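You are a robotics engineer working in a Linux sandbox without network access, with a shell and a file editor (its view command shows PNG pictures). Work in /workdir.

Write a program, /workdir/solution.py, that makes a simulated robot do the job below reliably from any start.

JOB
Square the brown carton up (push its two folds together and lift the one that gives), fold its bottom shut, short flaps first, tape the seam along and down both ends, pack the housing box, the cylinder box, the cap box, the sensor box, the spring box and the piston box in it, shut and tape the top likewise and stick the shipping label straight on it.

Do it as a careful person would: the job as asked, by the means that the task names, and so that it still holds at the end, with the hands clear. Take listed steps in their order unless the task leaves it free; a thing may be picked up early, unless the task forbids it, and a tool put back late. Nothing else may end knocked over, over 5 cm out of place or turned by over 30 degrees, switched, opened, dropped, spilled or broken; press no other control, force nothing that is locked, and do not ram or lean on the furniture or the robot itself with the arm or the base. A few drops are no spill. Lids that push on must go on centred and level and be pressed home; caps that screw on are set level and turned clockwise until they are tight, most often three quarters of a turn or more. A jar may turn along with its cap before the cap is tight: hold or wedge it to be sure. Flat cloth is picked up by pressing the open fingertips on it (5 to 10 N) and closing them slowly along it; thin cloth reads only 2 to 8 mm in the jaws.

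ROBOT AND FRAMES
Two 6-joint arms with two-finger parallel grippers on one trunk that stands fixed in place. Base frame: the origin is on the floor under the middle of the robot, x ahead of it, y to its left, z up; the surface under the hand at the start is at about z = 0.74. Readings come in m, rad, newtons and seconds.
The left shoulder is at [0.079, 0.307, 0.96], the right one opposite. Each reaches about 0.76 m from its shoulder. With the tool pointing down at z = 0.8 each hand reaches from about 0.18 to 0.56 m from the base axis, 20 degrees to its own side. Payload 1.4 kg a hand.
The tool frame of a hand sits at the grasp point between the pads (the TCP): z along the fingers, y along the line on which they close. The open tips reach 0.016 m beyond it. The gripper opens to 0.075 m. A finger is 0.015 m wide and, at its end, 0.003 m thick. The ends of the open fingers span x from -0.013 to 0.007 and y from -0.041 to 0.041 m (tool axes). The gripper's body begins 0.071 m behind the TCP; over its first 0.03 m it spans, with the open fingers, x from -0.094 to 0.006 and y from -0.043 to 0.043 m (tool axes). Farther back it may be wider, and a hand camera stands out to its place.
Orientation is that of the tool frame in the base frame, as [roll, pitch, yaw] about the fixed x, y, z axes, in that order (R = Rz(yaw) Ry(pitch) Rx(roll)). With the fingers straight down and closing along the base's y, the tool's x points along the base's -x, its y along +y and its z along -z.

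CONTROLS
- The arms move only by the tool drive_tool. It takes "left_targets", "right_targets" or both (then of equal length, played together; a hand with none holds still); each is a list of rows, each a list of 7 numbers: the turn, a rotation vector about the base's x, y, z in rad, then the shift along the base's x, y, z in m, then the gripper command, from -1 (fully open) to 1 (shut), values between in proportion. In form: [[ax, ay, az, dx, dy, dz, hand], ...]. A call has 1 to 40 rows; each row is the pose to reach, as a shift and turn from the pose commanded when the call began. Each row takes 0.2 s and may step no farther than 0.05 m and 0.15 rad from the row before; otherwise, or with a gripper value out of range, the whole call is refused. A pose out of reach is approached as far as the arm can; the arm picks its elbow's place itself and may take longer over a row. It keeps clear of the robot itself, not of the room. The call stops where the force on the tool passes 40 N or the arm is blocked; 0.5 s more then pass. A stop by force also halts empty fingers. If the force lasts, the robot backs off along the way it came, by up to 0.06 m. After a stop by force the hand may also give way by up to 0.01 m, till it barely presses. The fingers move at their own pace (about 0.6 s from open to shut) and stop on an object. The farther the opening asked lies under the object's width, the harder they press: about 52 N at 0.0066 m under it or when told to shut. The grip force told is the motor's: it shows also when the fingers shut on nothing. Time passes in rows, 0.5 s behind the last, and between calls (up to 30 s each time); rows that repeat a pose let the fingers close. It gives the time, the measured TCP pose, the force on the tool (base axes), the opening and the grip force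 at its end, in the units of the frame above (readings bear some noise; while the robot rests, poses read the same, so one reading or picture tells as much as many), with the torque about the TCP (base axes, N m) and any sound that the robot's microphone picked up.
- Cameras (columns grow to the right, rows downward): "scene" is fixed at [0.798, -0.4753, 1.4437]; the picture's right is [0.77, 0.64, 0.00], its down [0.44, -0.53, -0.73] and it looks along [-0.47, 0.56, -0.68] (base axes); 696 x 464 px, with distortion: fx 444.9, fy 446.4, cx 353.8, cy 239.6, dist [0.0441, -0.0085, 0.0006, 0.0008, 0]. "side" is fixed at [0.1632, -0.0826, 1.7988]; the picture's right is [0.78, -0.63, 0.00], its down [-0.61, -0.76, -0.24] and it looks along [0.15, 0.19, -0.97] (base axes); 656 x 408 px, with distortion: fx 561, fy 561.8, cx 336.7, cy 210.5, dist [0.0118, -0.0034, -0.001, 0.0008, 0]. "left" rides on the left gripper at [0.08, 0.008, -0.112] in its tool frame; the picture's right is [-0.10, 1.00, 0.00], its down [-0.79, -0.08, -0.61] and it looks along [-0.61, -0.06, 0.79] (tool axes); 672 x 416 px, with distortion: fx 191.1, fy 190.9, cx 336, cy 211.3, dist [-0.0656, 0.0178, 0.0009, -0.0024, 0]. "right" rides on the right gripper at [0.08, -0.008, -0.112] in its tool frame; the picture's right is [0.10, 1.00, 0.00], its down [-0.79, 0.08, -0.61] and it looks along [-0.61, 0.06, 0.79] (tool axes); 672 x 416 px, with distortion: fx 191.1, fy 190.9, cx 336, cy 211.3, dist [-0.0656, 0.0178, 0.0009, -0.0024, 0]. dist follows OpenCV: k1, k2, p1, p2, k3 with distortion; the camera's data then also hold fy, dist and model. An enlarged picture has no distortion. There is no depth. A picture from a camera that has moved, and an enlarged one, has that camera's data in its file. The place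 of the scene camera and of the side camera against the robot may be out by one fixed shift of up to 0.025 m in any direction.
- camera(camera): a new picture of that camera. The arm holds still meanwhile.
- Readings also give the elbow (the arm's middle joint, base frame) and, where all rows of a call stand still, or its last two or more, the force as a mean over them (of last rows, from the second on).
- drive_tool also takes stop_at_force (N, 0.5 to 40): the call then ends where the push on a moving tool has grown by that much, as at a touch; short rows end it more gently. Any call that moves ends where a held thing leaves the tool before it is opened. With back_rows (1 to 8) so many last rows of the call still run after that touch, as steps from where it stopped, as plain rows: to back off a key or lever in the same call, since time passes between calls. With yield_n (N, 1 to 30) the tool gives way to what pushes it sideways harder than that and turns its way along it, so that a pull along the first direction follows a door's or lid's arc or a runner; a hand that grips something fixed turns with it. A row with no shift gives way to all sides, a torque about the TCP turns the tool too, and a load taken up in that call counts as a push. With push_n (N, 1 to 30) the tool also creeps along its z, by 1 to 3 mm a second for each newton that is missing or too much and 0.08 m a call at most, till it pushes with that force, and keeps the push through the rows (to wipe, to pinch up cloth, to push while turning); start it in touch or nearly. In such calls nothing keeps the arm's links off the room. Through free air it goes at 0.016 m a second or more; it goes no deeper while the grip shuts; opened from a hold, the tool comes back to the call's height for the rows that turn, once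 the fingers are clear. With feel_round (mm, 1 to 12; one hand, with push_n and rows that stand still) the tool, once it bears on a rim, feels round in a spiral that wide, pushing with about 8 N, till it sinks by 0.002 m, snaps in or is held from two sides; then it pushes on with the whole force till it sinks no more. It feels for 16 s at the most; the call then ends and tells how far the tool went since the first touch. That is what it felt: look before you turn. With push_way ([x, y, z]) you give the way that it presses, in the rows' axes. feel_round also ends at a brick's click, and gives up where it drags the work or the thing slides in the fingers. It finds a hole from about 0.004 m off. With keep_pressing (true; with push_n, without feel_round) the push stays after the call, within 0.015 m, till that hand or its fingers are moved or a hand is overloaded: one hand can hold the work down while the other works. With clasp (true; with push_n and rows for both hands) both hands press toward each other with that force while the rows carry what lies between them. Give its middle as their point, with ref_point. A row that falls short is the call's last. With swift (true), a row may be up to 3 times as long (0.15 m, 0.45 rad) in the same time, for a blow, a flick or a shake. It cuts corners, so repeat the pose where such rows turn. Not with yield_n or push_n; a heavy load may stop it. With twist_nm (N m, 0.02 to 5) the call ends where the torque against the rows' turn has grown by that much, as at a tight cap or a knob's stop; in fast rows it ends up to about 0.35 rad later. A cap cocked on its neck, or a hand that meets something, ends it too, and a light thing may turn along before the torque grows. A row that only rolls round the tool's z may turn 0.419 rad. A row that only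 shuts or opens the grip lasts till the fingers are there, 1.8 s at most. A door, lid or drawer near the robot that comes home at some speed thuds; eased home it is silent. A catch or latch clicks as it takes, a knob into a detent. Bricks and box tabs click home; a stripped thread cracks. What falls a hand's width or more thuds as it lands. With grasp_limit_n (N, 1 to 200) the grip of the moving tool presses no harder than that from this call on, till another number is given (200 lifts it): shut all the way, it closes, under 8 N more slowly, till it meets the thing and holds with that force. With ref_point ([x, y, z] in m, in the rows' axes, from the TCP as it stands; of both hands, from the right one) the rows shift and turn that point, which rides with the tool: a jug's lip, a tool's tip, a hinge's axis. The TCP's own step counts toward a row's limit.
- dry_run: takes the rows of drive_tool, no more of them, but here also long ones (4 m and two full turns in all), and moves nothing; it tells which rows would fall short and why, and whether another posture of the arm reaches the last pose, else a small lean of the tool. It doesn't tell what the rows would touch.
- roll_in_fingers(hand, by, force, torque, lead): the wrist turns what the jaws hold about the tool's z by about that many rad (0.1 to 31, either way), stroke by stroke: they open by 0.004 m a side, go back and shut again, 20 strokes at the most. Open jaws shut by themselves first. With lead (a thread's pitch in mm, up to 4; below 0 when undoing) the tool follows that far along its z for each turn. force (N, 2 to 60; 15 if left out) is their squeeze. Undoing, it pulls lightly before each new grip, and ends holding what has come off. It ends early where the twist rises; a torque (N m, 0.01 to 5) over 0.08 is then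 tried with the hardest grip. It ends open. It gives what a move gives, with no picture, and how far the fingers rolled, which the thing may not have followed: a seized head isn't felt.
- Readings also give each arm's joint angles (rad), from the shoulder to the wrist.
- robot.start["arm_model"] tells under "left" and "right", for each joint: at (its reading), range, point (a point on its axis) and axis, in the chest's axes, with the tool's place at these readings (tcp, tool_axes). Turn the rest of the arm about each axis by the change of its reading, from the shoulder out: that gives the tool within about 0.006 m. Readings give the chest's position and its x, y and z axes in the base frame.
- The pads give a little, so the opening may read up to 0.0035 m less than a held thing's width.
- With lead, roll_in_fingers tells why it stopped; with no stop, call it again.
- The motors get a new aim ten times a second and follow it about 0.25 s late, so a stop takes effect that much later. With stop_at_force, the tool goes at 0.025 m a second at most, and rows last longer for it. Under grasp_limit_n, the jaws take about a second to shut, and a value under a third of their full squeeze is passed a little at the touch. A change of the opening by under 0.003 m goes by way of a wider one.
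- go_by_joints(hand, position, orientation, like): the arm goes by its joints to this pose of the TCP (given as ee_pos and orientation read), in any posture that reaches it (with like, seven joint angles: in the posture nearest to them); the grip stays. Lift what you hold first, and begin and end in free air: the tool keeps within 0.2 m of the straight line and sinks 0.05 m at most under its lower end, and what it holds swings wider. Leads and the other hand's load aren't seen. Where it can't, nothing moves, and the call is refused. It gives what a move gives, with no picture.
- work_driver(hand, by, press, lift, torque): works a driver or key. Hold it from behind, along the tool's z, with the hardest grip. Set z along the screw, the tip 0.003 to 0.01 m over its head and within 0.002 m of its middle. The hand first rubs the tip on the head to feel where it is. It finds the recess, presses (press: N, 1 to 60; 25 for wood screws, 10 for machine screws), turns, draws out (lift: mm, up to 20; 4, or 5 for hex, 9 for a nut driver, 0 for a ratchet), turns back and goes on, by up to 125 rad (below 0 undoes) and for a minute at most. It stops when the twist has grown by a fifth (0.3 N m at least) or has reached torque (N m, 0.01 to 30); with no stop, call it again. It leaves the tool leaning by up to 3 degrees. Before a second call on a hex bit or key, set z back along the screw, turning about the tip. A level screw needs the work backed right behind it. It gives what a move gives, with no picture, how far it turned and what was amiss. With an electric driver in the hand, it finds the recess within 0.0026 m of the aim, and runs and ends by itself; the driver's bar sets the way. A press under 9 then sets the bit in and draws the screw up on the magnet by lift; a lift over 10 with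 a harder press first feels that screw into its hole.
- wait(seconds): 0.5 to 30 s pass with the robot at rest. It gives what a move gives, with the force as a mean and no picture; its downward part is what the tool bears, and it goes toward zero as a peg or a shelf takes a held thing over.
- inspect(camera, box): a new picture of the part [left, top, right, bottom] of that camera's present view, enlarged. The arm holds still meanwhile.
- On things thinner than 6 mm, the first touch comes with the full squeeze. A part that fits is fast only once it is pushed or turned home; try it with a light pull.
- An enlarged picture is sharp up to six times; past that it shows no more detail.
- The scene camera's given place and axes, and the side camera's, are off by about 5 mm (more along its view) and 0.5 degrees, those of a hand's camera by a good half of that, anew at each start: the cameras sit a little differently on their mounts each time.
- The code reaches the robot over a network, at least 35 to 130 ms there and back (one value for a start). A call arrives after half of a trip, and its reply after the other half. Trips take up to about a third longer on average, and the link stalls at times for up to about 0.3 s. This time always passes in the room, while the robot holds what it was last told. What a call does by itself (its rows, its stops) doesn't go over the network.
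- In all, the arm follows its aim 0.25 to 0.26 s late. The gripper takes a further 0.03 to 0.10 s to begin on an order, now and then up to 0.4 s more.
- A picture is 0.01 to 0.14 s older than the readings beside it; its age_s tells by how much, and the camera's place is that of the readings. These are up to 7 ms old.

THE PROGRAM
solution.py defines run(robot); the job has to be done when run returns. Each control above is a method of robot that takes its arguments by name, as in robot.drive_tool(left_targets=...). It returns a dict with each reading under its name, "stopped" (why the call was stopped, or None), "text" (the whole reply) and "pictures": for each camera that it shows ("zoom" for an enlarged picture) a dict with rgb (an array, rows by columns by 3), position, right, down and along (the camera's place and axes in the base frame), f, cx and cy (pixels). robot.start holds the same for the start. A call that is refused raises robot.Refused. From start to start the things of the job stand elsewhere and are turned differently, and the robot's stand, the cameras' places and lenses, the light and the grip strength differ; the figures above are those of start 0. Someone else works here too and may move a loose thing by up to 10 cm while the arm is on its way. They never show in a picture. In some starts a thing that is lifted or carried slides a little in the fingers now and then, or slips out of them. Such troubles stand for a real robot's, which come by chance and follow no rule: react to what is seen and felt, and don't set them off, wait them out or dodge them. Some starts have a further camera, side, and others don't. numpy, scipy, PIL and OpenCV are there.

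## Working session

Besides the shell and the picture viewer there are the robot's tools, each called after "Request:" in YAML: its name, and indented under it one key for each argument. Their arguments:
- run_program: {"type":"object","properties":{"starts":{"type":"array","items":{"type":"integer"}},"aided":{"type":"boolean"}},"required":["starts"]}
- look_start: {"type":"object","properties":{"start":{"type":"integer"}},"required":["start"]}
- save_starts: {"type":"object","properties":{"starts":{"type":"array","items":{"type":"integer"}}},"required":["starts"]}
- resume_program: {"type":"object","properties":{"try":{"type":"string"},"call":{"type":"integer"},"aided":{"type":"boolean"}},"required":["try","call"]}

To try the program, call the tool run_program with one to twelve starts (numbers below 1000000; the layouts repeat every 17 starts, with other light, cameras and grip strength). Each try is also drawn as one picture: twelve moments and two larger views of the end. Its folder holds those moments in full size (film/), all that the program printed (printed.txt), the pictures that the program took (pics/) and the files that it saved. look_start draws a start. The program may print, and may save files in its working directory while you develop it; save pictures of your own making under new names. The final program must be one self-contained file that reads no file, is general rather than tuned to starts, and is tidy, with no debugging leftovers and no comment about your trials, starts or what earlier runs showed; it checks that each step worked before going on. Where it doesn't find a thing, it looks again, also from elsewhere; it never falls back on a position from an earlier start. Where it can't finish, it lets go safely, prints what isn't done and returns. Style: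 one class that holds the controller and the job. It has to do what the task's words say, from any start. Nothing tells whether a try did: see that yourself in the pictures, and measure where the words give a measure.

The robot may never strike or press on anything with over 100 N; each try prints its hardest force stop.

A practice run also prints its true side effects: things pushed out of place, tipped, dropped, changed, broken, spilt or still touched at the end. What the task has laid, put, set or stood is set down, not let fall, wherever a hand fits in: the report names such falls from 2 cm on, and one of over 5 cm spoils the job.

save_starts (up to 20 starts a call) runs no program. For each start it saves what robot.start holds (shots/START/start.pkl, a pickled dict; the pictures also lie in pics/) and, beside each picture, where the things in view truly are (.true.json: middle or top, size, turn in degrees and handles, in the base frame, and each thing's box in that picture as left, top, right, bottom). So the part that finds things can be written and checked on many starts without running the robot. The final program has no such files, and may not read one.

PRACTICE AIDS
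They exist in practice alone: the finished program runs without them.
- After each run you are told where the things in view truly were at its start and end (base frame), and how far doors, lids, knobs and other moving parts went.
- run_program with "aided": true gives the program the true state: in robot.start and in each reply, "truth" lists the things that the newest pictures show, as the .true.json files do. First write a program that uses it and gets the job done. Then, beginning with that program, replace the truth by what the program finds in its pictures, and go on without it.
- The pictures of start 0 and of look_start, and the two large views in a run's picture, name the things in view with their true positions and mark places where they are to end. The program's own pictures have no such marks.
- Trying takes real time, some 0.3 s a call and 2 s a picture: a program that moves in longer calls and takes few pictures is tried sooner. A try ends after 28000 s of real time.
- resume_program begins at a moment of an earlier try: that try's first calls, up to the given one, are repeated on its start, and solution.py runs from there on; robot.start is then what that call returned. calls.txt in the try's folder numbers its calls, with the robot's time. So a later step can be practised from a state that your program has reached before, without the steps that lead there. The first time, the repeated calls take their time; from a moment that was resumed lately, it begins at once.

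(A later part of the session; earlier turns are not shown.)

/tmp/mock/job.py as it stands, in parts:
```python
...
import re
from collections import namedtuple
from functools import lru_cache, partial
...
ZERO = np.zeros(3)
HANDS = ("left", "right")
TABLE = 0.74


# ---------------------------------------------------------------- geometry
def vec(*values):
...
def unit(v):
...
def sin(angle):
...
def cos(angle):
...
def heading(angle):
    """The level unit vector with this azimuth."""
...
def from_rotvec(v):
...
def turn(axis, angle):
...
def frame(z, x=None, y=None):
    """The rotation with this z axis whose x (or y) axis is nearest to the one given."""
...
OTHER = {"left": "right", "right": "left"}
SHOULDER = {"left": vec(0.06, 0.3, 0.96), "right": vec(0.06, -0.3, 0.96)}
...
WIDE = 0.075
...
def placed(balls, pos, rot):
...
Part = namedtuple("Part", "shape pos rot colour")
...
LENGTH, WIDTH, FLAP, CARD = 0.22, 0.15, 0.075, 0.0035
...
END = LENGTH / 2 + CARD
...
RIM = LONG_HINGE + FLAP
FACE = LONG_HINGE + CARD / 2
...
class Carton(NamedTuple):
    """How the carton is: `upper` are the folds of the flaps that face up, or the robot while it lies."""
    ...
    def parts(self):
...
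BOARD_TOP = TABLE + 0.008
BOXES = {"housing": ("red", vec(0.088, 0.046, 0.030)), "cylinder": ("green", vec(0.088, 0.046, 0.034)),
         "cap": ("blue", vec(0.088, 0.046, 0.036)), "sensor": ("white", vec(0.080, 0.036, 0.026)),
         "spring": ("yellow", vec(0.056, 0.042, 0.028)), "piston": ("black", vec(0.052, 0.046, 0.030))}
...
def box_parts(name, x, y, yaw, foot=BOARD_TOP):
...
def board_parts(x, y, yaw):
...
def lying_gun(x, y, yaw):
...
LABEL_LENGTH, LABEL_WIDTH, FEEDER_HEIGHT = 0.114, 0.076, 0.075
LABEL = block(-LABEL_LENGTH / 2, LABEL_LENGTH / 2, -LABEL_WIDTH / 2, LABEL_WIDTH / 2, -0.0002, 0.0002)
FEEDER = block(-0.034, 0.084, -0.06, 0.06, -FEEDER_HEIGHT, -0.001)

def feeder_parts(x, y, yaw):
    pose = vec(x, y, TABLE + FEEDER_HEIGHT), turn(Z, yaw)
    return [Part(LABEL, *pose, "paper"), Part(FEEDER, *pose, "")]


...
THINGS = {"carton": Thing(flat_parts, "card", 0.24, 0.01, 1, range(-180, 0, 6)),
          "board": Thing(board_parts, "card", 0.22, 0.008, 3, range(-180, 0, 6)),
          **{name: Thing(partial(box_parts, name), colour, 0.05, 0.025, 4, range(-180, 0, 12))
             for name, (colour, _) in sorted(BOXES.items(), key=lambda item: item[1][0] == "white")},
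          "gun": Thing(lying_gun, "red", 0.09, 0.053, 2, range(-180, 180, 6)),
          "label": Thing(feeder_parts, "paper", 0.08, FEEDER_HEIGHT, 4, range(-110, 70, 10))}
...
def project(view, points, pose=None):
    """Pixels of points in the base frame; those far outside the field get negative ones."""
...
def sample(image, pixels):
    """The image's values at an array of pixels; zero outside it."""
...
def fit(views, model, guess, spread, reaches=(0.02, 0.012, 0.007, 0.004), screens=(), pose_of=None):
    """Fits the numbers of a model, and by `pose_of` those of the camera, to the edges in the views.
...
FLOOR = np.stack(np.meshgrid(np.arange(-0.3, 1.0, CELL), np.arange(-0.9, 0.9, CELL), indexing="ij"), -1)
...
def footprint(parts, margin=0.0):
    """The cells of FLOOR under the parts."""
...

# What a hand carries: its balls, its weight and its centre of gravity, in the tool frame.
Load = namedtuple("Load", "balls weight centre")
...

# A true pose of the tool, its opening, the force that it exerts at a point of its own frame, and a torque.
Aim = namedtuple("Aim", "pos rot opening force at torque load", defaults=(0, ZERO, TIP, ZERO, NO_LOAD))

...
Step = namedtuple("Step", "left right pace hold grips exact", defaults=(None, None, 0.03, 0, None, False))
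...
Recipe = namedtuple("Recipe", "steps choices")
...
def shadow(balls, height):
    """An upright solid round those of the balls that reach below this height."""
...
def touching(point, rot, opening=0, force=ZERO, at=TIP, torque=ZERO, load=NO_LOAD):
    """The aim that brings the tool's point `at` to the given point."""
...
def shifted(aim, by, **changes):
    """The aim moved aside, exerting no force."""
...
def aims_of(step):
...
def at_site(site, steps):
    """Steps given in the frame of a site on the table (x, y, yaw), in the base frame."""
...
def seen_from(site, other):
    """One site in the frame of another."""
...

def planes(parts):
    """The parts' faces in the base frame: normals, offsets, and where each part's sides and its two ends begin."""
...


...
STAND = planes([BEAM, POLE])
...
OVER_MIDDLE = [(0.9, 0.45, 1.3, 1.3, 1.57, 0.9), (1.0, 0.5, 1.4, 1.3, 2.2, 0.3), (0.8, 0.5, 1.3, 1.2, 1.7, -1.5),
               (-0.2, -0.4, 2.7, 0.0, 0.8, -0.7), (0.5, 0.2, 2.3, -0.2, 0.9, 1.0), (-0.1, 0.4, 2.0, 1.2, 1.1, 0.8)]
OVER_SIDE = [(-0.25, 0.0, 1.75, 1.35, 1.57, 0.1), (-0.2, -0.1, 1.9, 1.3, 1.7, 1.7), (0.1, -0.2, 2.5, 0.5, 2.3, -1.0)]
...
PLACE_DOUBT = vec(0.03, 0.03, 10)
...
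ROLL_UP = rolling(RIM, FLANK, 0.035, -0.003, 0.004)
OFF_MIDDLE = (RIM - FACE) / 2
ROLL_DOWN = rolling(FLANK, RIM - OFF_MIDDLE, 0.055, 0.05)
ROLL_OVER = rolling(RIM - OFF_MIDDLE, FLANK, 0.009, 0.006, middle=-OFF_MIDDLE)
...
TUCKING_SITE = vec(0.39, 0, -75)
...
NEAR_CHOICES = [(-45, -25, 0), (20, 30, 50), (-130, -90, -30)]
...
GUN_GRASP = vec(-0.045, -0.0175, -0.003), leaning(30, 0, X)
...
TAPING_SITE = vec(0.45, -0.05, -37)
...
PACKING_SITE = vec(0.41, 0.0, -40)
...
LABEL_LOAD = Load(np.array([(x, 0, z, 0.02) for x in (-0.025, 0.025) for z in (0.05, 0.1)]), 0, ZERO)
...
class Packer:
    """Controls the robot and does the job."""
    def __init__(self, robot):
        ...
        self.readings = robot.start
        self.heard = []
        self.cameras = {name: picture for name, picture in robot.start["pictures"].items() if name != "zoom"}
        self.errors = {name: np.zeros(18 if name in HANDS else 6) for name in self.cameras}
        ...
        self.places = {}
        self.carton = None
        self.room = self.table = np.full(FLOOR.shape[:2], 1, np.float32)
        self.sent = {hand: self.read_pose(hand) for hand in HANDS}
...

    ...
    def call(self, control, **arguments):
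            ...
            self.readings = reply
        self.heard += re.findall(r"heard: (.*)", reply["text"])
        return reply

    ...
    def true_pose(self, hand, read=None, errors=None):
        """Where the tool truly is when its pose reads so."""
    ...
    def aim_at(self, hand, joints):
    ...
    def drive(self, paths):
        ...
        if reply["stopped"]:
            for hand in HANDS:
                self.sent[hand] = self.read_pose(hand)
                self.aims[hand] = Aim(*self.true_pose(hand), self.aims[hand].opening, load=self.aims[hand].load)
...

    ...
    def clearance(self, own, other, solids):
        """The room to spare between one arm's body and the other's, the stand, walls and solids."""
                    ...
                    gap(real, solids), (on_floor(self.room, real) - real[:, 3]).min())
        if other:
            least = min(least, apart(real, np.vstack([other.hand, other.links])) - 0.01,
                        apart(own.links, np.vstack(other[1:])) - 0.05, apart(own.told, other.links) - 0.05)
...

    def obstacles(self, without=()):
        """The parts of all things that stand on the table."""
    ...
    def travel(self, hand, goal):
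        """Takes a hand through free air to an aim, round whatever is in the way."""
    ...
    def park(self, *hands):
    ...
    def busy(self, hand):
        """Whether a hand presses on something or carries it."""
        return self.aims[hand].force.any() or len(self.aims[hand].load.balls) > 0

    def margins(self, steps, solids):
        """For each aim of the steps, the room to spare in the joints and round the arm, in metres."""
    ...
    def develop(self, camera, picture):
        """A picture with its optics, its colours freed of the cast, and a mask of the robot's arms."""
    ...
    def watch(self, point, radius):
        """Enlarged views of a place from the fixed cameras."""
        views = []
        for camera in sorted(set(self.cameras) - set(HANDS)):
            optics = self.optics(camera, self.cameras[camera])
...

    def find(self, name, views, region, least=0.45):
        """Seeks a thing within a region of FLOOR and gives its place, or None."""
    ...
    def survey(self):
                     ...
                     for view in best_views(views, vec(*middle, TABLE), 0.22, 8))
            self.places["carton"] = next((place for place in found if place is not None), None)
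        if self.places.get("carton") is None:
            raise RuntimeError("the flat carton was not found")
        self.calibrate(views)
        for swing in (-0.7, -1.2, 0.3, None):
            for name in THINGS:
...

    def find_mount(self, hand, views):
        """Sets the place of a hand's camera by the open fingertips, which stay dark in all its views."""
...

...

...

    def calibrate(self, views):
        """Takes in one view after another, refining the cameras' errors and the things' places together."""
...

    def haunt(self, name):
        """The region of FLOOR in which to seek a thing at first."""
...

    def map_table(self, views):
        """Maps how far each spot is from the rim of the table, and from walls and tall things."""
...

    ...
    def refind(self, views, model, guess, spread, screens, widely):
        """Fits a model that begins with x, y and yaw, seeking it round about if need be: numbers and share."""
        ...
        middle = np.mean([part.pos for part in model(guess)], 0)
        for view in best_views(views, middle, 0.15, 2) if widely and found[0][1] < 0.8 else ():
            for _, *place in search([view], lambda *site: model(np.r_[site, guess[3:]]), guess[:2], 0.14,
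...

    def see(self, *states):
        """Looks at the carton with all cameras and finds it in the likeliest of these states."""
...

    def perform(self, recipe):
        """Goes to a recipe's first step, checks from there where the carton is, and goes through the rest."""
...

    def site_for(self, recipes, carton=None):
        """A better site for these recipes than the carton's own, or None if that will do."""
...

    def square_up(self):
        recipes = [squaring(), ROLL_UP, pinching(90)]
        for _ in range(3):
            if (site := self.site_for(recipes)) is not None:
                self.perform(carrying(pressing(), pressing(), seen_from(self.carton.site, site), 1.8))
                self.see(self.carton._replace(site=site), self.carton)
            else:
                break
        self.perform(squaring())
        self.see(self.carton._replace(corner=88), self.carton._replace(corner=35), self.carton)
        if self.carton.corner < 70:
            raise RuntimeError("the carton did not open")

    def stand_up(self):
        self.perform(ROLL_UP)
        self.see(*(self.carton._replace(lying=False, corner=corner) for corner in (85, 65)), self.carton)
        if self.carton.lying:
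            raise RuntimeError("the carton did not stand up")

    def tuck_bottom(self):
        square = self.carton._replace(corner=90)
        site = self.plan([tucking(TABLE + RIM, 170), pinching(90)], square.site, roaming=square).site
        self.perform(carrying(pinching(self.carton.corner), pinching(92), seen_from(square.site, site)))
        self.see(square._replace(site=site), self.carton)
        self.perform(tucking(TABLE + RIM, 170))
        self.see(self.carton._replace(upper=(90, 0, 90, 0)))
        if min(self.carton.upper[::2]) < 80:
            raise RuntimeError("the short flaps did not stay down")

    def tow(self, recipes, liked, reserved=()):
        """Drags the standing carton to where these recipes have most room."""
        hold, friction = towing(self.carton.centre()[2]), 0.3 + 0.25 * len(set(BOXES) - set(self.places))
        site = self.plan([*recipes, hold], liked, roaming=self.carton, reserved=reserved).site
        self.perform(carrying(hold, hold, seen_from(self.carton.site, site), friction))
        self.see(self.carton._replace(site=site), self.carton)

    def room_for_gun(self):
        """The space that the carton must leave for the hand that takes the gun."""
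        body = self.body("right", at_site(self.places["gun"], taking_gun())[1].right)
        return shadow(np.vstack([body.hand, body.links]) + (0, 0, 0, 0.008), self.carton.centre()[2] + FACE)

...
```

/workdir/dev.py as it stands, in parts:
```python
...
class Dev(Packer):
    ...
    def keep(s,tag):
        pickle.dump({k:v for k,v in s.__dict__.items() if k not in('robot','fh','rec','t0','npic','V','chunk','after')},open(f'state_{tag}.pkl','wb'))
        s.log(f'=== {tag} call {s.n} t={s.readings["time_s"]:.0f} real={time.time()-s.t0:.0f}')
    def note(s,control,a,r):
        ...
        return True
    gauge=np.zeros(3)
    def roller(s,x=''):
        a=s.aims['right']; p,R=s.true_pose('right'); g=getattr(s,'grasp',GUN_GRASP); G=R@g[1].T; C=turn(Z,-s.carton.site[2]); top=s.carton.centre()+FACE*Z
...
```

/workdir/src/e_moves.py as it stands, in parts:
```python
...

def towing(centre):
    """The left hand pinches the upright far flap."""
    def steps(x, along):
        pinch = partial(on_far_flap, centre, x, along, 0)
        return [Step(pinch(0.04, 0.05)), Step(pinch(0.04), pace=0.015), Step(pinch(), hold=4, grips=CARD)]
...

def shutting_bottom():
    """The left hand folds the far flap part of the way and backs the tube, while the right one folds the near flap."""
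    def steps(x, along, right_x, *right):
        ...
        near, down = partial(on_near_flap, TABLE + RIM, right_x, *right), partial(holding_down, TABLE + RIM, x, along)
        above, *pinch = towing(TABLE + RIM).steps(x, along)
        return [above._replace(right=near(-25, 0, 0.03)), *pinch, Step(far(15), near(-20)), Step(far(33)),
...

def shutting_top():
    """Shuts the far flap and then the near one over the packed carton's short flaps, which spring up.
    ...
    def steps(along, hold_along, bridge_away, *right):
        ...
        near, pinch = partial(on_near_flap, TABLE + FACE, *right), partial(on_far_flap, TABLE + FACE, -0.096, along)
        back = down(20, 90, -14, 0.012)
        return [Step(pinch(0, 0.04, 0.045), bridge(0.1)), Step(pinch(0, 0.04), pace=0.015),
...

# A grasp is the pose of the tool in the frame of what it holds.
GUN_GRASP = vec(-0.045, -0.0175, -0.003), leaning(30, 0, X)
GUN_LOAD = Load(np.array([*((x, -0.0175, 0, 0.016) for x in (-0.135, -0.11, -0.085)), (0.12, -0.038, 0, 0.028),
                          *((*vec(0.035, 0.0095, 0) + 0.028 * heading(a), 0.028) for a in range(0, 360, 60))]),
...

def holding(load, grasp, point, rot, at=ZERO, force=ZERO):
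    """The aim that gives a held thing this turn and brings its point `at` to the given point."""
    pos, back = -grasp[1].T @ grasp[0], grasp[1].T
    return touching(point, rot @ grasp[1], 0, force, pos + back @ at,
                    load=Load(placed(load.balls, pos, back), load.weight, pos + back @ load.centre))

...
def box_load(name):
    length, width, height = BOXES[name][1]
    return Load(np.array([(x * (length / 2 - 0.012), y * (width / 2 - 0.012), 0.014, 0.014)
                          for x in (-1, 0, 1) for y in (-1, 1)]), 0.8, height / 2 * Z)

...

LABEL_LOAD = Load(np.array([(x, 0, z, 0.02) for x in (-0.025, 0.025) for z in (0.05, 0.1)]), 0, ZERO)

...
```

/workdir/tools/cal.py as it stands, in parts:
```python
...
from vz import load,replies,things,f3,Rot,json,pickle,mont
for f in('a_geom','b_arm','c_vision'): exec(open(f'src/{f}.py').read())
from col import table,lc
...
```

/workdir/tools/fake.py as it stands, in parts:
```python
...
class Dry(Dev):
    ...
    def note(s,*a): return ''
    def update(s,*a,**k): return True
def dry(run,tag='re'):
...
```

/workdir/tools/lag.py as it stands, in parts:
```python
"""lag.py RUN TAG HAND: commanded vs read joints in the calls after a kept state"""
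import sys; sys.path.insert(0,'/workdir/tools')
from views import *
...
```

View /workdir/v/a.png

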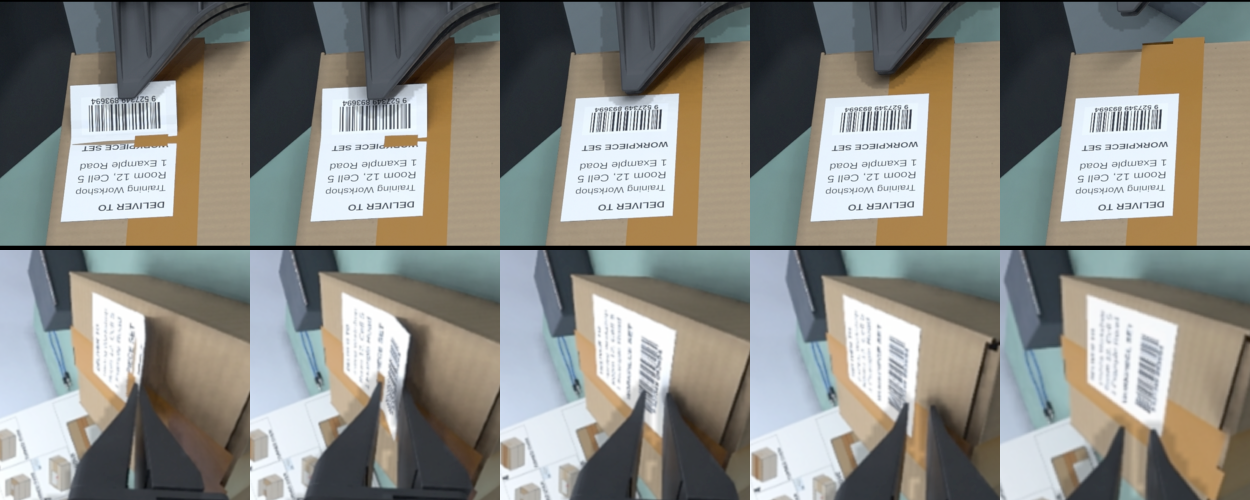

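```bash
cd /workdir; cp -r src /tmp/src_ctx8
python - <<'E'
import sys; sys.path.insert(0,'/workdir/tools')
from ed import *
sub('a_geom','from collections import namedtuple','from collections import Counter, namedtuple')
sub('a_geom','TABLE = 0.74\n','TABLE = 0.74\nTRIES = 5\n')
# loads get names
cut('d_aims','# What a hand carries','\n# A true pose','''# What a hand carries: its name, its balls, its weight and its centre of gravity, in the tool frame.
Load = namedtuple("Load", "name balls weight centre")
NO_LOAD = Load("", np.zeros((0, 4)), 0, ZERO)
''')
cut('e_moves','GUN_LOAD = ','\n\ndef holding(','''GUN_LOAD = Load("gun", np.array([
    *((x, -0.0175, 0, 0.016) for x in (-0.135, -0.11, -0.085)), (0.12, -0.038, 0, 0.028),
    *((*vec(0.035, 0.0095, 0) + 0.028 * heading(angle), 0.028) for angle in range(0, 360, 60))]), 4.3, 0.01 * X)
''')
sub('e_moves','load=Load(placed(load.balls, pos, back), load.weight, pos + back @ load.centre))','load=load._replace(balls=placed(load.balls, pos, back), centre=pos + back @ load.centre))')
sub('e_moves','''    return Load(np.array([(x * (length / 2 - 0.012), y * (width / 2 - 0.012), 0.014, 0.014)
                          for x in (-1, 0, 1)''','''    return Load(name, np.array([(x * (length / 2 - 0.012), y * (width / 2 - 0.012), 0.014, 0.014)
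                                for x in (-1, 0, 1)''')
sub('f_core','return self.aims[hand].force.any() or len(self.aims[hand].load.balls) > 0','return bool(self.aims[hand].force.any() or self.aims[hand].load.name)')

# shutting from a bent far flap
sub('e_moves','''def towing(centre):
    """The left hand pinches the upright far flap."""
    def steps(x, along):
        pinch = partial(on_far_flap, centre, x, along, 0)''','''def towing(centre, bent=0):
    """The left hand pinches the far flap, which stands bent by this angle."""
    def steps(x, along):
        pinch = partial(on_far_flap, centre, x, along, bent)''')
sub('e_moves','def shutting_bottom():','def shutting_bottom(bent=0):')
sub('e_moves','towing(TABLE + RIM).steps(x, along)','towing(TABLE + RIM, bent).steps(x, along)')
sub('e_moves','def shutting_top():','''def pressing_shut(centre, along, near):
    """Steps that fold the near flap while the left hand presses on the far one, and leave that hand on both."""
    down = partial(holding_down, centre, -0.072, along)
    back = down(19, 90, -14, 0.012)
    return [Step(back, pace=0.01, hold=1),
            *(Step(back._replace(force=back.force - 3 * cos(angle) * Y), near(angle, 7), 0.008)
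              for angle in (0, 20, 45, 70, 90)),
            Step(down(10, 90, -14), near(90, 11), 0.008), Step(down(18), pace=0.01, hold=2),
            Step(right=near(90), pace=0.01), Step(right=near(0, 0, 0.04))]


def shutting_top(bent=0):''')
cut('e_moves','        back = down(20, 90, -14, 0.012)','\n\n# A grasp is','''        return [Step(pinch(bent, 0.04, 0.045), bridge(0.1)), Step(pinch(bent, 0.04), pace=0.015),
                Step(pinch(bent), hold=4, grips=CARD), Step(right=bridge(0.04), pace=0.015),
                Step(right=bridge(-0.006, 6), pace=0.006, hold=1), Step(far(15)), Step(far(40), hold=1),
                Step(right=bridge(0.1), pace=0.012), Step(right=near(-25, 0, 0.045)), Step(far(53), near(-20)),
                Step(far(74), near(0), 0.01, 1),
                *(Step(down(*how), near(0, 2), 0.008) for how in (
                    (8, 73, 60, 0.011), (8, 73, 35, 0.018), (10, 77, 15, 0.026), (12, 90, -14, 0.03))),
                *pressing_shut(TABLE + FACE, hold_along, near)]

    return Recipe(steps, [(66, 70, 76), (15, 28, 45), (-5, 3, 10), (-0.02, -0.005, 0.03)] + NEAR_CHOICES)


def shutting_again(centre, bent):
    """Presses down long flaps that have sprung back, the far one to this angle."""
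    def steps(along, *right):
        far, near = partial(holding_down, centre, -0.072, along, tilt=-14, opening=0.012), partial(on_near_flap, centre, *right)
        return [Step(shifted(far(0, 15), 0.02 * Z), near(-25, 0, 0.03)), Step(far(0, bent - 15), near(-20), 0.015),
                *(Step(far(force, angle), near(0, 2), 0.008) for force, angle in np.linspace((3, bent), (12, 90), 4)),
                *pressing_shut(centre, along, near)]

    return Recipe(steps, [(15, 30, 55), (0, 0.03, 0.06)] + NEAR_CHOICES)
''')
cut('e_moves','LABEL_LOAD = ',None,'''LABEL_LOAD = Load("label", np.array([(x, 0, z, 0.02) for x in (-0.025, 0.025) for z in (0.05, 0.1)]), 0, ZERO)
LABEL_SPOT = vec(0, -0.032, 0)
CARTON_TOP = TABLE + 2 * FACE


def on_label(middle, back=0.0, up=0.0, opening=0, load=NO_LOAD):
    """The right hand at the free end of a label that lies with its middle at this point."""
    return touching(middle + vec(-0.043 - back, 0, up), turn(Y, 35) @ frame(X, x=-Y), opening, load=load)


def taking_label():
    """Pinches the end that sticks out of the feeder and peels the label off."""
    at = partial(on_label, (TABLE + FEEDER_HEIGHT) * Z)
    return [Step(right=at(0.05, 0.06, 0.035)), Step(right=at(0.025, 0.01, 0.035), pace=0.015),
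            Step(right=at(0, -0.001, 0.035), pace=0.005, exact=True), Step(right=at(0, 0.002), hold=4),
            Step(right=at(0.01, 0.02), pace=0.005), Step(right=at(0.04, 0.11, load=LABEL_LOAD), pace=0.01)]


def labelling():
    """Lays the label on the near long flap, its hanging end first, and draws the fingers out from under it."""
    at = partial(on_label, LABEL_SPOT + CARTON_TOP * Z)
    return [Step(right=at(-0.03, 0.11, load=LABEL_LOAD)), Step(right=at(-0.03, 0.085), pace=0.01, exact=True),
            *(Step(right=at(0.1 * cos(angle) - 0.1, 0.1 * sin(angle)), pace=0.005) for angle in (45, 30, 18, 6)),
            Step(right=at(0, 0.008, 0.012), hold=3), Step(right=at(0.028, 0.007, 0.012), pace=0.003),
            Step(right=at(0.04, 0.06, 0.012))]


def dabbing():
    """The fingertips press the label down spot by spot, in the frame of its place."""
    def steps(along):
        def at(x, opening, up, force=0):
            return touching(vec(x, 0, CARTON_TOP + up), leaning(along, 0, -X), opening, -force * Z)

        return [Step(right=at(-0.045, 0.054, 0.06)), *(
            step for opening, way in ((0.054, 1), (0.018, -1)) for x in np.linspace(-0.046, 0.046, 6)[::way]
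            for step in (Step(right=at(x, opening, 0.008)), Step(right=at(x, opening, 0, 8), pace=0.008, hold=2),
                         Step(right=at(x, opening, 0.008), pace=0.012, hold=1))), Step(right=at(-0.045, 0.018, 0.06))]

    return Recipe(steps, [(-25, 0, 25)])


''')
sub('c_vision','''def feeder_parts(x, y, yaw):
    pose = vec(x, y, TABLE + FEEDER_HEIGHT), turn(Z, yaw)
    return [Part(LABEL, *pose, "paper"), Part(FEEDER, *pose, "")]
''','''def label_parts(middle, slope, x, y, yaw):
    """A label with its middle at this point of a site's frame."""
    return [Part(LABEL, vec(x, y, 0) + turn(Z, yaw) @ middle, turn(Z, yaw) @ turn(Y, slope), "paper")]


def feeder_parts(x, y, yaw):
    label, = label_parts((TABLE + FEEDER_HEIGHT) * Z, 0, x, y, yaw)
    return [label, label._replace(shape=FEEDER, colour="")]
''')
E
cat > /tmp/t3.py <<'E'
import sys; sys.path.insert(0,'/workdir/tools')
import dev
from views import *
Load.__new__.__defaults__=(None,)
d,vs=None,None
import pickle
def fix(d):
    d.aims={h:a._replace(load=NO_LOAD) for h,a in d.aims.items()}
dev.Dev.__init__.__code__
run='/workdir/runs/071_start22'
d=Dev.__new__(Dev); d.__dict__.update(pickle.load(open(run+'/state_over.pkl','rb'))); fix(d); d.fh=sys.stdout
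vs=[]
for n,c,a,r in records(run):
    if 'left_ee_pos' in r and n<=436: d.readings=r
    if n in(434,435): vs.append(d.develop(a['camera'],r['pictures']['zoom' if c=='inspect' else a['camera']]))
m=lambda x: label_parts(LABEL_SPOT+vec(.016,0,CARTON_TOP+x[3]),x[4],*x[:3])
x,_,sh=fit(vs,m,np.r_[d.carton.site,.069,45],np.r_[.01,.01,10,.004,4])
print(f3(x),sh,f3(seen_from(d.carton.site,x[:3])))
show(vs,m(x),m(x)[0].pos,.09,400)
E
cd /tmp/mock && PYTHONPATH=/workdir python /tmp/t3.py
```

```text
Traceback (most recent call last):
  File "/tmp/t3.py", line 2, in <module>
    import dev
  File "/workdir/dev.py", line 4, in <module>
    SRC=''.join(open(_f).read() for _f in sorted(glob.glob('/workdir/src/*.py'))); open('job.py','w').write(SRC); exec(compile(SRC,os.path.abspath('job.py'),'exec'))
                                                                                                                  ~~~~^^^^^^^^^^^^^^^^^^^^^^^^^^^^^^^^^^^^^^^^^^^^^^^
  File "/tmp/mock/job.py", line 12, in <module>
    import cv2
ModuleNotFoundError: No module named 'cv2'
```

```bash
cd /workdir; sed -i '/^import dev$/d;/^dev.Dev/d' /tmp/t3.py; python /tmp/t3.py
```

```text
[0.447 -0.159 -50.556 0.069 47.571] 0.9104477611940298 [0.002 0.001 0.299]
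```

```bash
cd /workdir; python - <<'E'
import sys; sys.path.insert(0,'/workdir/tools')
from ed import *
sub('f_core','''        self.heard = []
''','')
sub('f_core','''        self.heard += re.findall(r"heard: (.*)", reply["text"])
''','')
sub('f_core','''        self.carton = None
''','''        self.carton = self.gun_home = None
        self.outcomes = ()
        self.done = set()
''')
sub('f_core','''        if other:
            least =''','''        if other is not None:
            least =''')
cut('g_survey','        views = []\n','        for hand in HANDS:\n            self.find_mount','''        self.carton, self.places = None, {}
        views = self.look_round(OVER_MIDDLE + OVER_SIDE)
''')
cut('g_survey','        for swing in (-0.7','    def find_mount','''        for swing in (None, -0.7, -1.2, 0.3):
            if swing and len(self.places) < len(THINGS):
                self.map_table(views)
                views += self.look_round([(swing, 0.1, 1.6, 1.3, 1.57, 0)])
            for name in THINGS:
                if name not in self.places and (place := self.find(name, views, self.haunt(name))) is not None:
                    self.places[name] = place
        if len(self.places) < len(THINGS):
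            raise RuntimeError("not found: " + ", ".join(name for name in THINGS if name not in self.places))
        self.calibrate(views)
        self.map_table(views)
        self.done.add("survey")

    def look_round(self, postures):
        """Views from the fixed cameras, and from the idle hands in those of the postures that have room."""
        views, idle = [], [hand for hand in HANDS if not self.busy(hand)]
        self.park(*idle[:-1])
        for hand in reversed(idle):
            for posture in postures:
                aim, other = self.aim_at(hand, posture), self.body(OTHER[hand], self.aims[OTHER[hand]])
                if self.clearance(self.body(hand, aim), other, planes(self.obstacles())) > -0.01:
                    self.travel(hand, aim._replace(opening=WIDE))
                    views.append(self.look(hand))
            self.park(hand)
        return views + [self.look(camera) for camera in self.cameras if camera not in HANDS]

''')
sub('g_survey','''            self.places["carton"] = next((place for place in found if place is not None), None)
        if self.places.get("carton") is None:
''','''            self.places.update(islice((("carton", place) for place in found if place is not None), 1))
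        if not self.places:
''')
cut('g_survey','    def haunt','    def map_table','''    def haunt(self, name, anywhere=False):
        """The region of FLOOR in which to seek a thing; boxes are on the board, unless they may be `anywhere`."""
        region = np.minimum(*(np.linalg.norm(FLOOR - SHOULDER[hand][:2], axis=2) for hand in HANDS)) < 0.7
        if "board" in self.places and not anywhere:
            region &= footprint(board_parts(*self.places["board"])) == (name in BOXES)
        return region & ~footprint(self.obstacles([name, "board"])[1:])

''')
sub('h_carton','widely and found[0][1] < 0.8','widely and found[0][1] < 0.72')
cut('h_carton','    def see(','    def update','''    def see(self):
        """Looks at the carton with all cameras: it is in one of the states `outcomes`, or as it was."""
        states = self.outcomes = self.outcomes or (self.carton,)
        self.carton = states[0]
        x, y, height = self.carton.centre()
        site, idle = vec(x, y, self.carton.site[2]), [hand for hand in HANDS if not self.busy(hand)]
        self.approach(*at_site(site, self.steps_for(watching(height, site[2], idle), site, ())))
        views = self.watch(states[0].centre(), 0.27) + [self.look(hand) for hand in HANDS]
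        for widely in (False, True):
            carton, share = max((self.fit_carton(views, state, widely) for state in states), key=lambda seen: seen[1])
            if share > 0.72:
                break
        if share < 0.5:
            raise RuntimeError("the carton is not as it should be")
        self.carton, self.outcomes = carton, ()
        for name in ("gun", "board"):
            if name in self.places:
                self.update(name, views)
        return views

''')
cut('h_carton','    def perform(','    def site_for','''    def perform(self, recipe, *changes):
        """Goes to a recipe's first step, checks from there where the carton is, and goes through the rest.

        Each of the `changes` tells how the carton may be afterwards; a look decides between them.
        """
        steps = self.steps_for(recipe, self.carton.site)
        self.park(*set(HANDS) - set(aims_of(steps[0])))
        self.approach(at_site(self.carton.site, steps)[0])
        views = self.watch(self.carton.centre(), 0.27) + [self.look(hand) for hand in aims_of(steps[0])]
        seen, share = self.fit_carton(views, self.carton, False)
        if share < 0.45 or np.linalg.norm(seen.centre() - self.carton.centre()) > 0.015:
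            raise RuntimeError("the carton has moved")
        self.carton, self.outcomes = seen, (*(seen._replace(**change) for change in changes), seen)
        self.move(*at_site(seen.site, steps))
        if changes:
            self.see()

''')
cut('h_carton','    def square_up(',None,'''    def square_up(self):
        for _ in range(3):
            site = self.site_for([squaring(), ROLL_UP, pinching(90)]) if self.carton.corner < 12 else None
            if site is None:
                break
            self.perform(carrying(pressing(), pressing(), seen_from(self.carton.site, site), 1.8), {"site": site})
        self.perform(squaring(), {"corner": 88}, {"corner": 35})

    def stand_up(self):
        self.perform(ROLL_UP, *({"lying": False, "corner": corner} for corner in (85, 65)))

    def tuck_bottom(self):
        square, tuck = self.carton._replace(corner=90), tucking(TABLE + RIM, 170)
        if max(square.upper) < 12:
            site = self.plan([tuck, pinching(90)], square.site, roaming=square).site
            self.perform(carrying(pinching(self.carton.corner), pinching(92), seen_from(square.site, site)),
                         {"site": site, "corner": 90})
        self.perform(tuck, {"upper": (90, 0, 90, 0)})

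    def lay_down(self):
        site = self.carton.site + OFF_MIDDLE * heading(self.carton.site[2] + 90)
        self.perform(ROLL_DOWN, Carton(site, 90, lower=90)._asdict())

    def turn_upright(self):
        site = self.carton.site - OFF_MIDDLE * heading(self.carton.site[2] + 90)
        self.perform(ROLL_OVER, {"site": site, "lying": False})

    def tow(self, recipes, liked, reserved=()):
        """Drags the standing carton to where these recipes have most room."""
        hold, friction = towing(self.carton.centre()[2]), 0.3 + 0.25 * len(self.done & set(BOXES))
        site = self.plan([*recipes, hold], liked, roaming=self.carton, reserved=reserved).site
        if not alike(site, self.carton.site):
            self.perform(carrying(hold, hold, seen_from(self.carton.site, site), friction), {"site": site})

    def tuck_top(self):
        tuck = tucking(TABLE + FACE, 124)
        self.tow([tuck], TUCKING_SITE)
        self.perform(tuck, *({"upper": (right, 0, left, 0)} for right, left in ((65, 65), (65, 15), (15, 65))))

    # ------------------------------------------------------------ taking things up

    def locate(self, name):
        """Looks all over the table for a thing that is not where it was."""
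        place = self.find(name, self.look_round(OVER_MIDDLE + OVER_SIDE), self.haunt(name, True))
        if place is None:
            raise RuntimeError(f"the {name} is not to be seen")
        self.places[name] = place

    def take(self, name, recipe):
        """Takes up a thing by a recipe in the frame of its place, after a look from just above it."""
        for _ in range(4):
            if name not in self.places:
                self.locate(name)
            place = self.places[name]
            turns = (0, 180) if name in BOXES else (0,)
            plan = min((self.plan([recipe], place + (0, 0, by), [name, "board"]) for by in turns),
                       key=lambda plan: np.linalg.norm(plan.costs))
            self.places[name], steps = plan.site, plan.steps[0]
            self.approach(at_site(plan.site, steps)[0])
            views = self.watch(vec(*place[:2], TABLE), 0.27) + [self.look(hand) for hand in aims_of(steps[0])]
            if not self.update(name, views, True):
                del self.places[name]
            elif alike(self.places[name], plan.site):
                self.update(name, views[-1:])
                self.move(*at_site(self.places[name], steps))
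                return self.places.pop(name)
        raise RuntimeError(f"the {name} does not lie still")

    def true_grasp(self, hand, views, parts, grasp):
        """How a hand truly holds a thing with these parts."""
        pos, rot = self.true_pose(hand)

        def changed(x):
            return grasp[0] + x[:3], from_rotvec(x[3:]) @ grasp[1]

        def model(x):
            axes = rot @ changed(x)[1].T
            return [part._replace(pos=pos - axes @ changed(x)[0], rot=axes) for part in parts]

        x, _, share = fit(views, model, np.zeros(6), (0.008, 0.001, 0.004, 0.015, 0.06, 0.015))
        self.log("   grasp", f3(x[:3] * 1e3, 1), f3(np.degrees(x[3:]), 1), round(share, 2))
        return changed(x if share > 0.4 else np.zeros(6))

    def gun_grasp(self):
        views = self.watch(self.aims["right"].pos, 0.25) + [self.look("right")]
        return self.true_grasp("right", views, lying_gun(0, 0, 0), GUN_GRASP)

    # ------------------------------------------------------------ sealing

    def seal(self, end):
        """Shuts the long flaps that face up and tapes them."""
        centre, shutting = self.carton.centre()[2], {"bottom": shutting_bottom, "top": shutting_top}[end]
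        if "gun" not in self.places:
            self.locate("gun")
        if max(self.carton.upper[1::2]) < 12:
            self.tow([shutting(), taping(centre)], TAPING_SITE, [self.room_for_gun()])
        bent = max(self.carton.upper[1], 0)
        changes = [{"upper": (90, far, 90, near)} for far, near in ((90, 90), (50, 50), (40, 5), (15, 50))]
        self.perform(shutting(bent) if bent < 30 else shutting_again(centre, bent), *changes)
        if min(self.carton.upper[1::2]) < 78:
            raise RuntimeError("the long flaps did not shut")
        self.carton = self.carton._replace(**changes[0])
        self.outcomes = tuple(self.carton._replace(**change) for change in changes[:2])
        place = self.take("gun", Recipe(taking_gun, []))
        self.gun_home = place if self.gun_home is None else self.gun_home
        self.tape()
        self.put_gun_back()
        if not np.nanmin(self.tape_profile(self.see())) > 0.2:
            raise RuntimeError("the tape has a gap")
        self.done.add(end)

    def room_for_gun(self):
        """The space that the carton must leave for the hand that takes the gun."""
        body = self.body("right", at_site(self.places["gun"], taking_gun())[1].right)
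        return shadow(np.vstack([body.hand, body.links]) + (0, 0, 0, 0.008), self.carton.centre()[2] + FACE)

    def tape(self):
        centre, site = self.carton.centre()[2], self.carton.site
        self.travel("right", at_site(site, self.steps_for(taping(centre), site))[0].right)
        first, *steps = at_site(site, self.steps_for(taping(centre, self.gun_grasp()), site))
        self.move(first._replace(left=None) if self.busy("left") else first, *steps)

    def tape_profile(self, views):
        """How much yellower the seam is than the card beside it, from the left leg's end to the right one's."""
        top, rot = self.carton.centre() + FACE * Z, turn(Z, self.carton.site[2])
        depths = np.arange(0.014, 0.036, 0.01)
        spots = ([(-END * X - depth * Z, -X) for depth in depths[::-1]]
                 + [(x * X, Z) for x in np.linspace(-0.1, 0.1, 21)] + [(END * X - depth * Z, X) for depth in depths])
        profile = np.full(len(spots), np.nan)
        for index, (spot, normal) in enumerate(spots):
            points = top + (spot + np.outer((-0.008, 0.008, -0.045, 0.045), Y)) @ rot.T
            for view in views:
                pixels, facing = project(view, points), unit(view["pose"][0] - points[0]) @ rot @ normal
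                if facing > 0.25 and sample(view["free"], pixels).min() > 0.9:
                    yellow = sample(view["tone"], pixels) @ (1, -1, 0)
                    profile[index] = np.fmax(profile[index], yellow[:2].min() - yellow[2:].mean())
        return profile

    def put_gun_back(self):
        self.park("left")
        self.approach(at_site(self.gun_home, taking_gun())[-1])
        above, beside, down, low, high = at_site(self.gun_home, taking_gun(self.gun_grasp()))
        self.move(high, low._replace(pace=0.012), down._replace(pace=0.004, hold=1, grips=None))
        self.places["gun"], self.gun_home = self.gun_home, None
        self.move(beside._replace(hold=3), above)

    # ------------------------------------------------------------ packing and labelling

    def pack(self, name):
        if not self.busy("left"):
            if not self.done & set(BOXES) or self.plan([stowing(name)], self.carton.site).margin < -0.01:
                self.tow([stowing(box) for box in BOXES if box not in self.done], PACKING_SITE)
            self.park("right")
            self.take(name, taking_box(name, BOARD_TOP))
        self.approach(at_site(self.carton.site, self.steps_for(stowing(name), self.carton.site))[0])
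        grasp = self.true_grasp("left", [self.look("left")], box_parts(name, 0, 0, 0), box_grasp(name))
        self.perform(stowing(name, grasp))
        self.done.add(name)

    def lay_label(self):
        self.park("left")
        if not self.busy("right"):
            self.places["label"] = self.take("label", Recipe(taking_label, []))
        self.approach(at_site(self.carton.site, self.steps_for(Recipe(labelling, []), self.carton.site))[0])
        views = self.watch(self.carton.centre() + 0.08 * Z, 0.2) + [self.look("right")]
        seen, share = self.fit_carton(views, self.carton, False)
        if share < 0.45 or not alike(seen.site, self.carton.site):
            raise RuntimeError("the carton has moved")
        hanging, _, share = fit(views, lambda x: label_parts(LABEL_SPOT + vec(0.016, 0, x[3]), x[4], *x[:3]),
                                np.r_[self.carton.site, CARTON_TOP + 0.079, 46], (0.01, 0.01, 10, 0.004, 4))
        if share < 0.4:
            raise RuntimeError("the label does not hang in the fingers as it should")
        self.move(*at_site(seen.site, at_site(seen_from(hanging[:3], self.carton.site), labelling()[1:])))
        self.done.add("laid")

    def press_label(self):
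        views, site = self.see(), self.carton.site
        place, share = self.refind(views, lambda x: label_parts(CARTON_TOP * Z, 0, *x),
                                   site + turn(Z, site[2]) @ LABEL_SPOT, PLACE_DOUBT, (), True)
        if share < 0.5:
            raise RuntimeError("the label is not on the carton")
        steps = at_site(place, self.steps_for(dabbing(), place))
        self.park("left")
        self.approach(steps[0])
        self.move(*steps)
        self.done.add("pressed")

''')
open('/workdir/src/i_job.py','w').write('''    # ------------------------------------------------------------ the job

    def undone(self):
        """The stages that are still to do, by how the carton was last seen: words and action."""
        done, carton = self.done, self.carton or Carton(ZERO)
        turned, long_flaps_bent = carton.lower > 0, max(carton.upper[1::2]) > 12
        return [(words, action) for words, action, finished in (
            ("find the things", self.survey, "survey" in done),
            ("square the carton up", self.square_up, carton.corner > 70 or not carton.lying),
            ("stand it on end", self.stand_up, turned or not carton.lying),
            ("fold the short bottom flaps", self.tuck_bottom, turned or long_flaps_bent or min(carton.upper[::2]) > 80),
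            ("shut and tape the bottom", partial(self.seal, "bottom"), "bottom" in done),
            ("lay the carton down", self.lay_down, turned),
            ("turn it upright", self.turn_upright, turned and not carton.lying),
            *((f"pack the {name} box", partial(self.pack, name), name in done) for name in BOXES),
            ("fold the short top flaps", self.tuck_top, turned and (long_flaps_bent or min(carton.upper[::2]) > 50)),
            ("shut and tape the top", partial(self.seal, "top"), "top" in done),
            ("lay the label on", self.lay_label, "laid" in done),
            ("press the label down", self.press_label, "pressed" in done)) if not finished]

    def let_go(self):
        """Takes the force off both hands and draws them back; they keep only what they carry."""
        eased, back = {}, {}
        for hand, aim in self.aims.items():
            here = Aim(*self.true_pose(hand), aim.opening, load=aim.load)
            if aim.load.name and (self.opening(hand) > 0.012 or aim.load.name == "label"):
                eased[hand], back[hand] = here, shifted(here, np.clip(1.0 - here.pos[2], 0.02, 0.12) * Z)
            else:
                opening = min(self.opening(hand) + 0.008, WIDE) if aim.opening == 0 else aim.opening
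                eased[hand] = here._replace(opening=opening, load=NO_LOAD)
                back[hand] = shifted(eased[hand], 0.015 * Z - 0.05 * here.rot[:, 2])
            if min(self.margins([Step(**{hand: back[hand]})], STAND)) < -0.012:
                back[hand] = eased[hand]
        self.move(Step(**eased, pace=0.01, hold=3), Step(**back, pace=0.01))

    def recover(self):
        """After trouble: frees the hands, puts the gun back and looks at the carton anew."""
        self.let_go()
        if self.aims["right"].load.name == "gun" and self.gun_home is not None:
            self.put_gun_back()
        self.park(*HANDS)
        if "survey" in self.done:
            self.see()

    def attempt(self, action):
        """Tells whether an action went through without trouble."""
        try:
            action()
        except (RuntimeError, self.robot.Refused) as trouble:
            print("Trouble:", trouble)
            return False
        return True

    def work(self):
        tries, sound = Counter(), True
        while sound and (stages := self.undone()) and tries[stages[0][0]] < TRIES:
            words, action = stages[0]
            tries[words] += 1
            sound = any(self.attempt(each) for each in (action, self.recover, self.recover, self.recover))
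        if not sound:
            self.attempt(self.let_go)
        self.attempt(partial(self.park, *HANDS))
        if self.undone():
            print("Not done:", ", ".join(words for words, _ in self.undone()))


def run(robot):
    Packer(robot).work()
''')
sub('d_aims','''def planes(parts):''','''def alike(site, other):
    return np.abs(seen_from(site, other) / (0.012, 0.012, 8)).max() < 1


def planes(parts):''')
# dev
sub('dev.py',"    gauge=np.zeros(3)\n","""    gauge=np.zeros(3); nstage=0; stop=None
    def attempt(s,action):
        n='-'.join([action.func.__name__,*action.args]) if isinstance(action,partial) else action.__name__
        if n==s.stop: raise SystemExit
        def act():
            try: action()
            except Exception as e:
                s.log('FAIL',n,repr(e)[:200],' '.join(f'{f.name}:{f.lineno}' for f in traceback.extract_tb(e.__traceback__)[1:5 if isinstance(e,RuntimeError) else 20])); s.nfail=getattr(s,'nfail',0)+1; s.keep(f'fail{s.n}')
                if s.nfail>s.maxfail: s.carton and s.watch(s.carton.centre(),.25); raise SystemExit
                raise
        ok=super().attempt(act)
        if ok and n=='survey': s.compare()
        if ok: s.keep(n+(str(s.n) if n=='recover' or os.path.exists(f'state_{n}.pkl') else ''))
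        return ok
    maxfail=3
    def work(s):
        try: super().work(); s.log('END',[w for w,_ in s.undone()][:1])
        except SystemExit: s.log('STOPPED')
    def tape_profile(s,views):
        p=super().tape_profile(views); s.log('   tape',f3(p[[0,1,2,3,8,13,18,23,24,25,26]]*100,0),f'min{np.nanmin(p)*100:.0f}'); cv2.imwrite(f'tape{s.n}.png',unroll(s,views)); return p
    def gun_grasp(s): s.grasp=super().gun_grasp(); return s.grasp
""")
sub('dev.py',"'chunk','after')","'chunk','after','stop','maxfail','nfail')")
sub('dev.py',"real={time.time()-s.t0:.0f}","real={time.time()-s.t0:.0f} cpu={time.process_time():.0f}")
E
python tools/lint.py x; cat tools/fake.py; cat tools/pl.py
```

```text
undefined: {'f3'} {'upper', 'corner', 'lying', 'log', 'lower', 'site'} 1971 lines
unused: ['__init__']
long: [224, 1001, 1451, 1490, 1615]
"""kinematic stand-in robot, for catching errors offline"""
import sys; sys.path.insert(0,'/workdir')
from dev import *
class Fake:
    Refused=ValueError
    def __init__(s,start): s.start=start; s.st={**start,'text':'','stopped':None}; s.rows=0
    def drive_tool(s,**k):
        s.st=dict(s.st)
        for h in HANDS:
            if h+'_targets' in k:
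                T=np.array(k[h+'_targets']); T0=np.r_[[np.zeros(7)],T]
                assert len(T)<=40 and np.linalg.norm(np.diff(T0[:,3:6],axis=0),axis=1).max()<=.05 and max(np.linalg.norm(to_rotvec(from_rotvec(a[:3])@from_rotvec(b[:3]).T)) for a,b in zip(T0,T0[1:]))<=.15 and abs(T[:,6]).max()<=1
                r=T[-1]; s.st[h+'_ee_pos']=s.st[h+'_ee_pos']+r[3:6]; s.st[h+'_orientation']=Rotation.from_matrix(from_rotvec(r[:3])@Rotation.from_euler('xyz',s.st[h+'_orientation']).as_matrix()).as_euler('xyz'); s.st[h+'_opening']=(1-r[6])*WIDE/2
        s.st['time_s']+=.2*len(T)+.6; return s.st
    def camera(s,**k): return s.st
    def wait(s,**k): return s.st
class Dry(Dev):
    """no vision: everything is as expected"""
    def look(s,c): return None
    def move(s,*st): super().move(*(x._replace(grips=None,exact=False) for x in st))
    def watch(s,*a): return []
    def fit_carton(s,views,c,w): return c,.9
    def true_grasp(s,h,v,p,g): return g
    def keep(s,t): pass
    def note(s,*a): return ''
    def update(s,*a,**k): return True
def dry(run,tag='re'):
    os.makedirs(f'/tmp/mock/{run}',exist_ok=True); os.chdir(f'/tmp/mock/{run}')
    d=Dry(None,f'/workdir/runs/{run}/state_{tag}.pkl'); d.robot=Fake({**d.readings,'pictures':{}})
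    if tag=='re': d.carton=flat_carton(*d.places['carton'])
    d.sent={h:d.read_pose(h) for h in HANDS}; d.aims={h:Aim(*d.true_pose(h),d.aims[h].opening,load=d.aims[h].load) for h in HANDS}; return d
import sys; sys.path.insert(0,'/workdir/tools')
from maps import *
from multiprocessing import Pool
def get(s):
    d=load(RUNS[s]); d.carton=flat_carton(*d.places['carton']); return d
def spy(r,o):
    def f(*a): o[:]=a; return r.steps(*a)
    return Recipe(f,r.choices)
def P(d,rs,site,**k):
    os_=[[] for r in rs]; t=time.time(); m,s,pl,co=d.plan([spy(r,o) for r,o in zip(rs,os_)],site,**k); parts=planes(d.obstacles(k.get('without',('carton',)))); w=[]
    for i,st in enumerate(pl):
        lab=[f'{i}.{j}{h[0]}{x}' for j,q in enumerate(st) for h in aims_of(q) for x in 'jc']; w+=zip(d.margins(at_site(s,st),parts),lab)
    if k.get('roaming'): w+=zip(d.footing(rim_balls(k['roaming']),s,parts),('things','room','edge'))
    return s,f"{m*1e3:.0f} c{np.linalg.norm(co):.1f} {min(w)[1]} ({s[0]:.2f},{s[1]:.2f},{s[2]:.0f}) "+'|'.join(' '.join(f'{x*(1e3 if c[2]<1 and c[0]>-1 else 1):.0f}' for x,c in zip(o,r.choices)) for o,r in zip(os_,rs))+f' {time.time()-t:.0f}s'
def allof(f):
    S=[int(a) for a in sys.argv[1:]] or [s for s in sorted(RUNS) if s!=2]
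    for s,o in zip(S,Pool(2).imap(f,S)): print(s,o,flush=True)
```

```bash
cd /workdir; ls src runs | tail -14; cat tools/maps.py | head -20
```

```text
070_start22
071_start22
072_start22

src:
a_geom.py
b_arm.py
c_vision.py
d_aims.py
e_moves.py
f_core.py
g_survey.py
h_carton.py
i_job.py
import sys; sys.path.insert(0,'/workdir')
from dev import *
def load(run,tag='re'):
    d=Dev.__new__(Dev); d.__dict__.update(pickle.load(open(f'/workdir/runs/{run}/state_{tag}.pkl','rb'))); d.log=print; return d
RUNS={**{s:f'048_start{s}' for s in(0,1,3,4,5,6,7,9,12,13,14,16)},2:'047_start2',10:'047_start10',15:'047_start15',8:'047_start161'}
K=3
def px(p): return tuple(np.round([(.75-p[1])*100*K,(.85-p[0])*100*K]).astype(int).tolist())
def draw(d):
    g=np.stack(np.meshgrid(.85-np.arange(95*K)/100/K,.75-np.arange(155*K)/100/K,indexing='ij'),-1)
    im=np.zeros(g.shape[:2]+(3,),np.uint8); im[on_floor(d.room,g)>.005]=90; im[on_floor(d.table,g)>.005]=(120,190,120)
    for n,p in d.places.items(): poly(im,THINGS[n].model(*p),(0,0,200) if n!='carton' else (0,100,160))
    poly(im,[BEAM],(255,255,255))
    for h in HANDS: cv2.circle(im,px(SHOULDER[h]),int(47*K),(255,0,0))
    return im
def poly(im,parts,col):
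    for part in parts: cv2.polylines(im,[cv2.convexHull(np.array([px(q) for q in part.shape.starts@part.rot.T+part.pos]))],True,col)
def sheet(ims,cols=4,out='/workdir/v/a.png'):
    ims=list(ims)+[0*ims[0]]*(-len(ims)%cols); cv2.imwrite(out,np.vstack([np.hstack(ims[i:i+cols]) for i in range(0,len(ims),cols)]))
if __name__=='__main__':
    ims=[]
```

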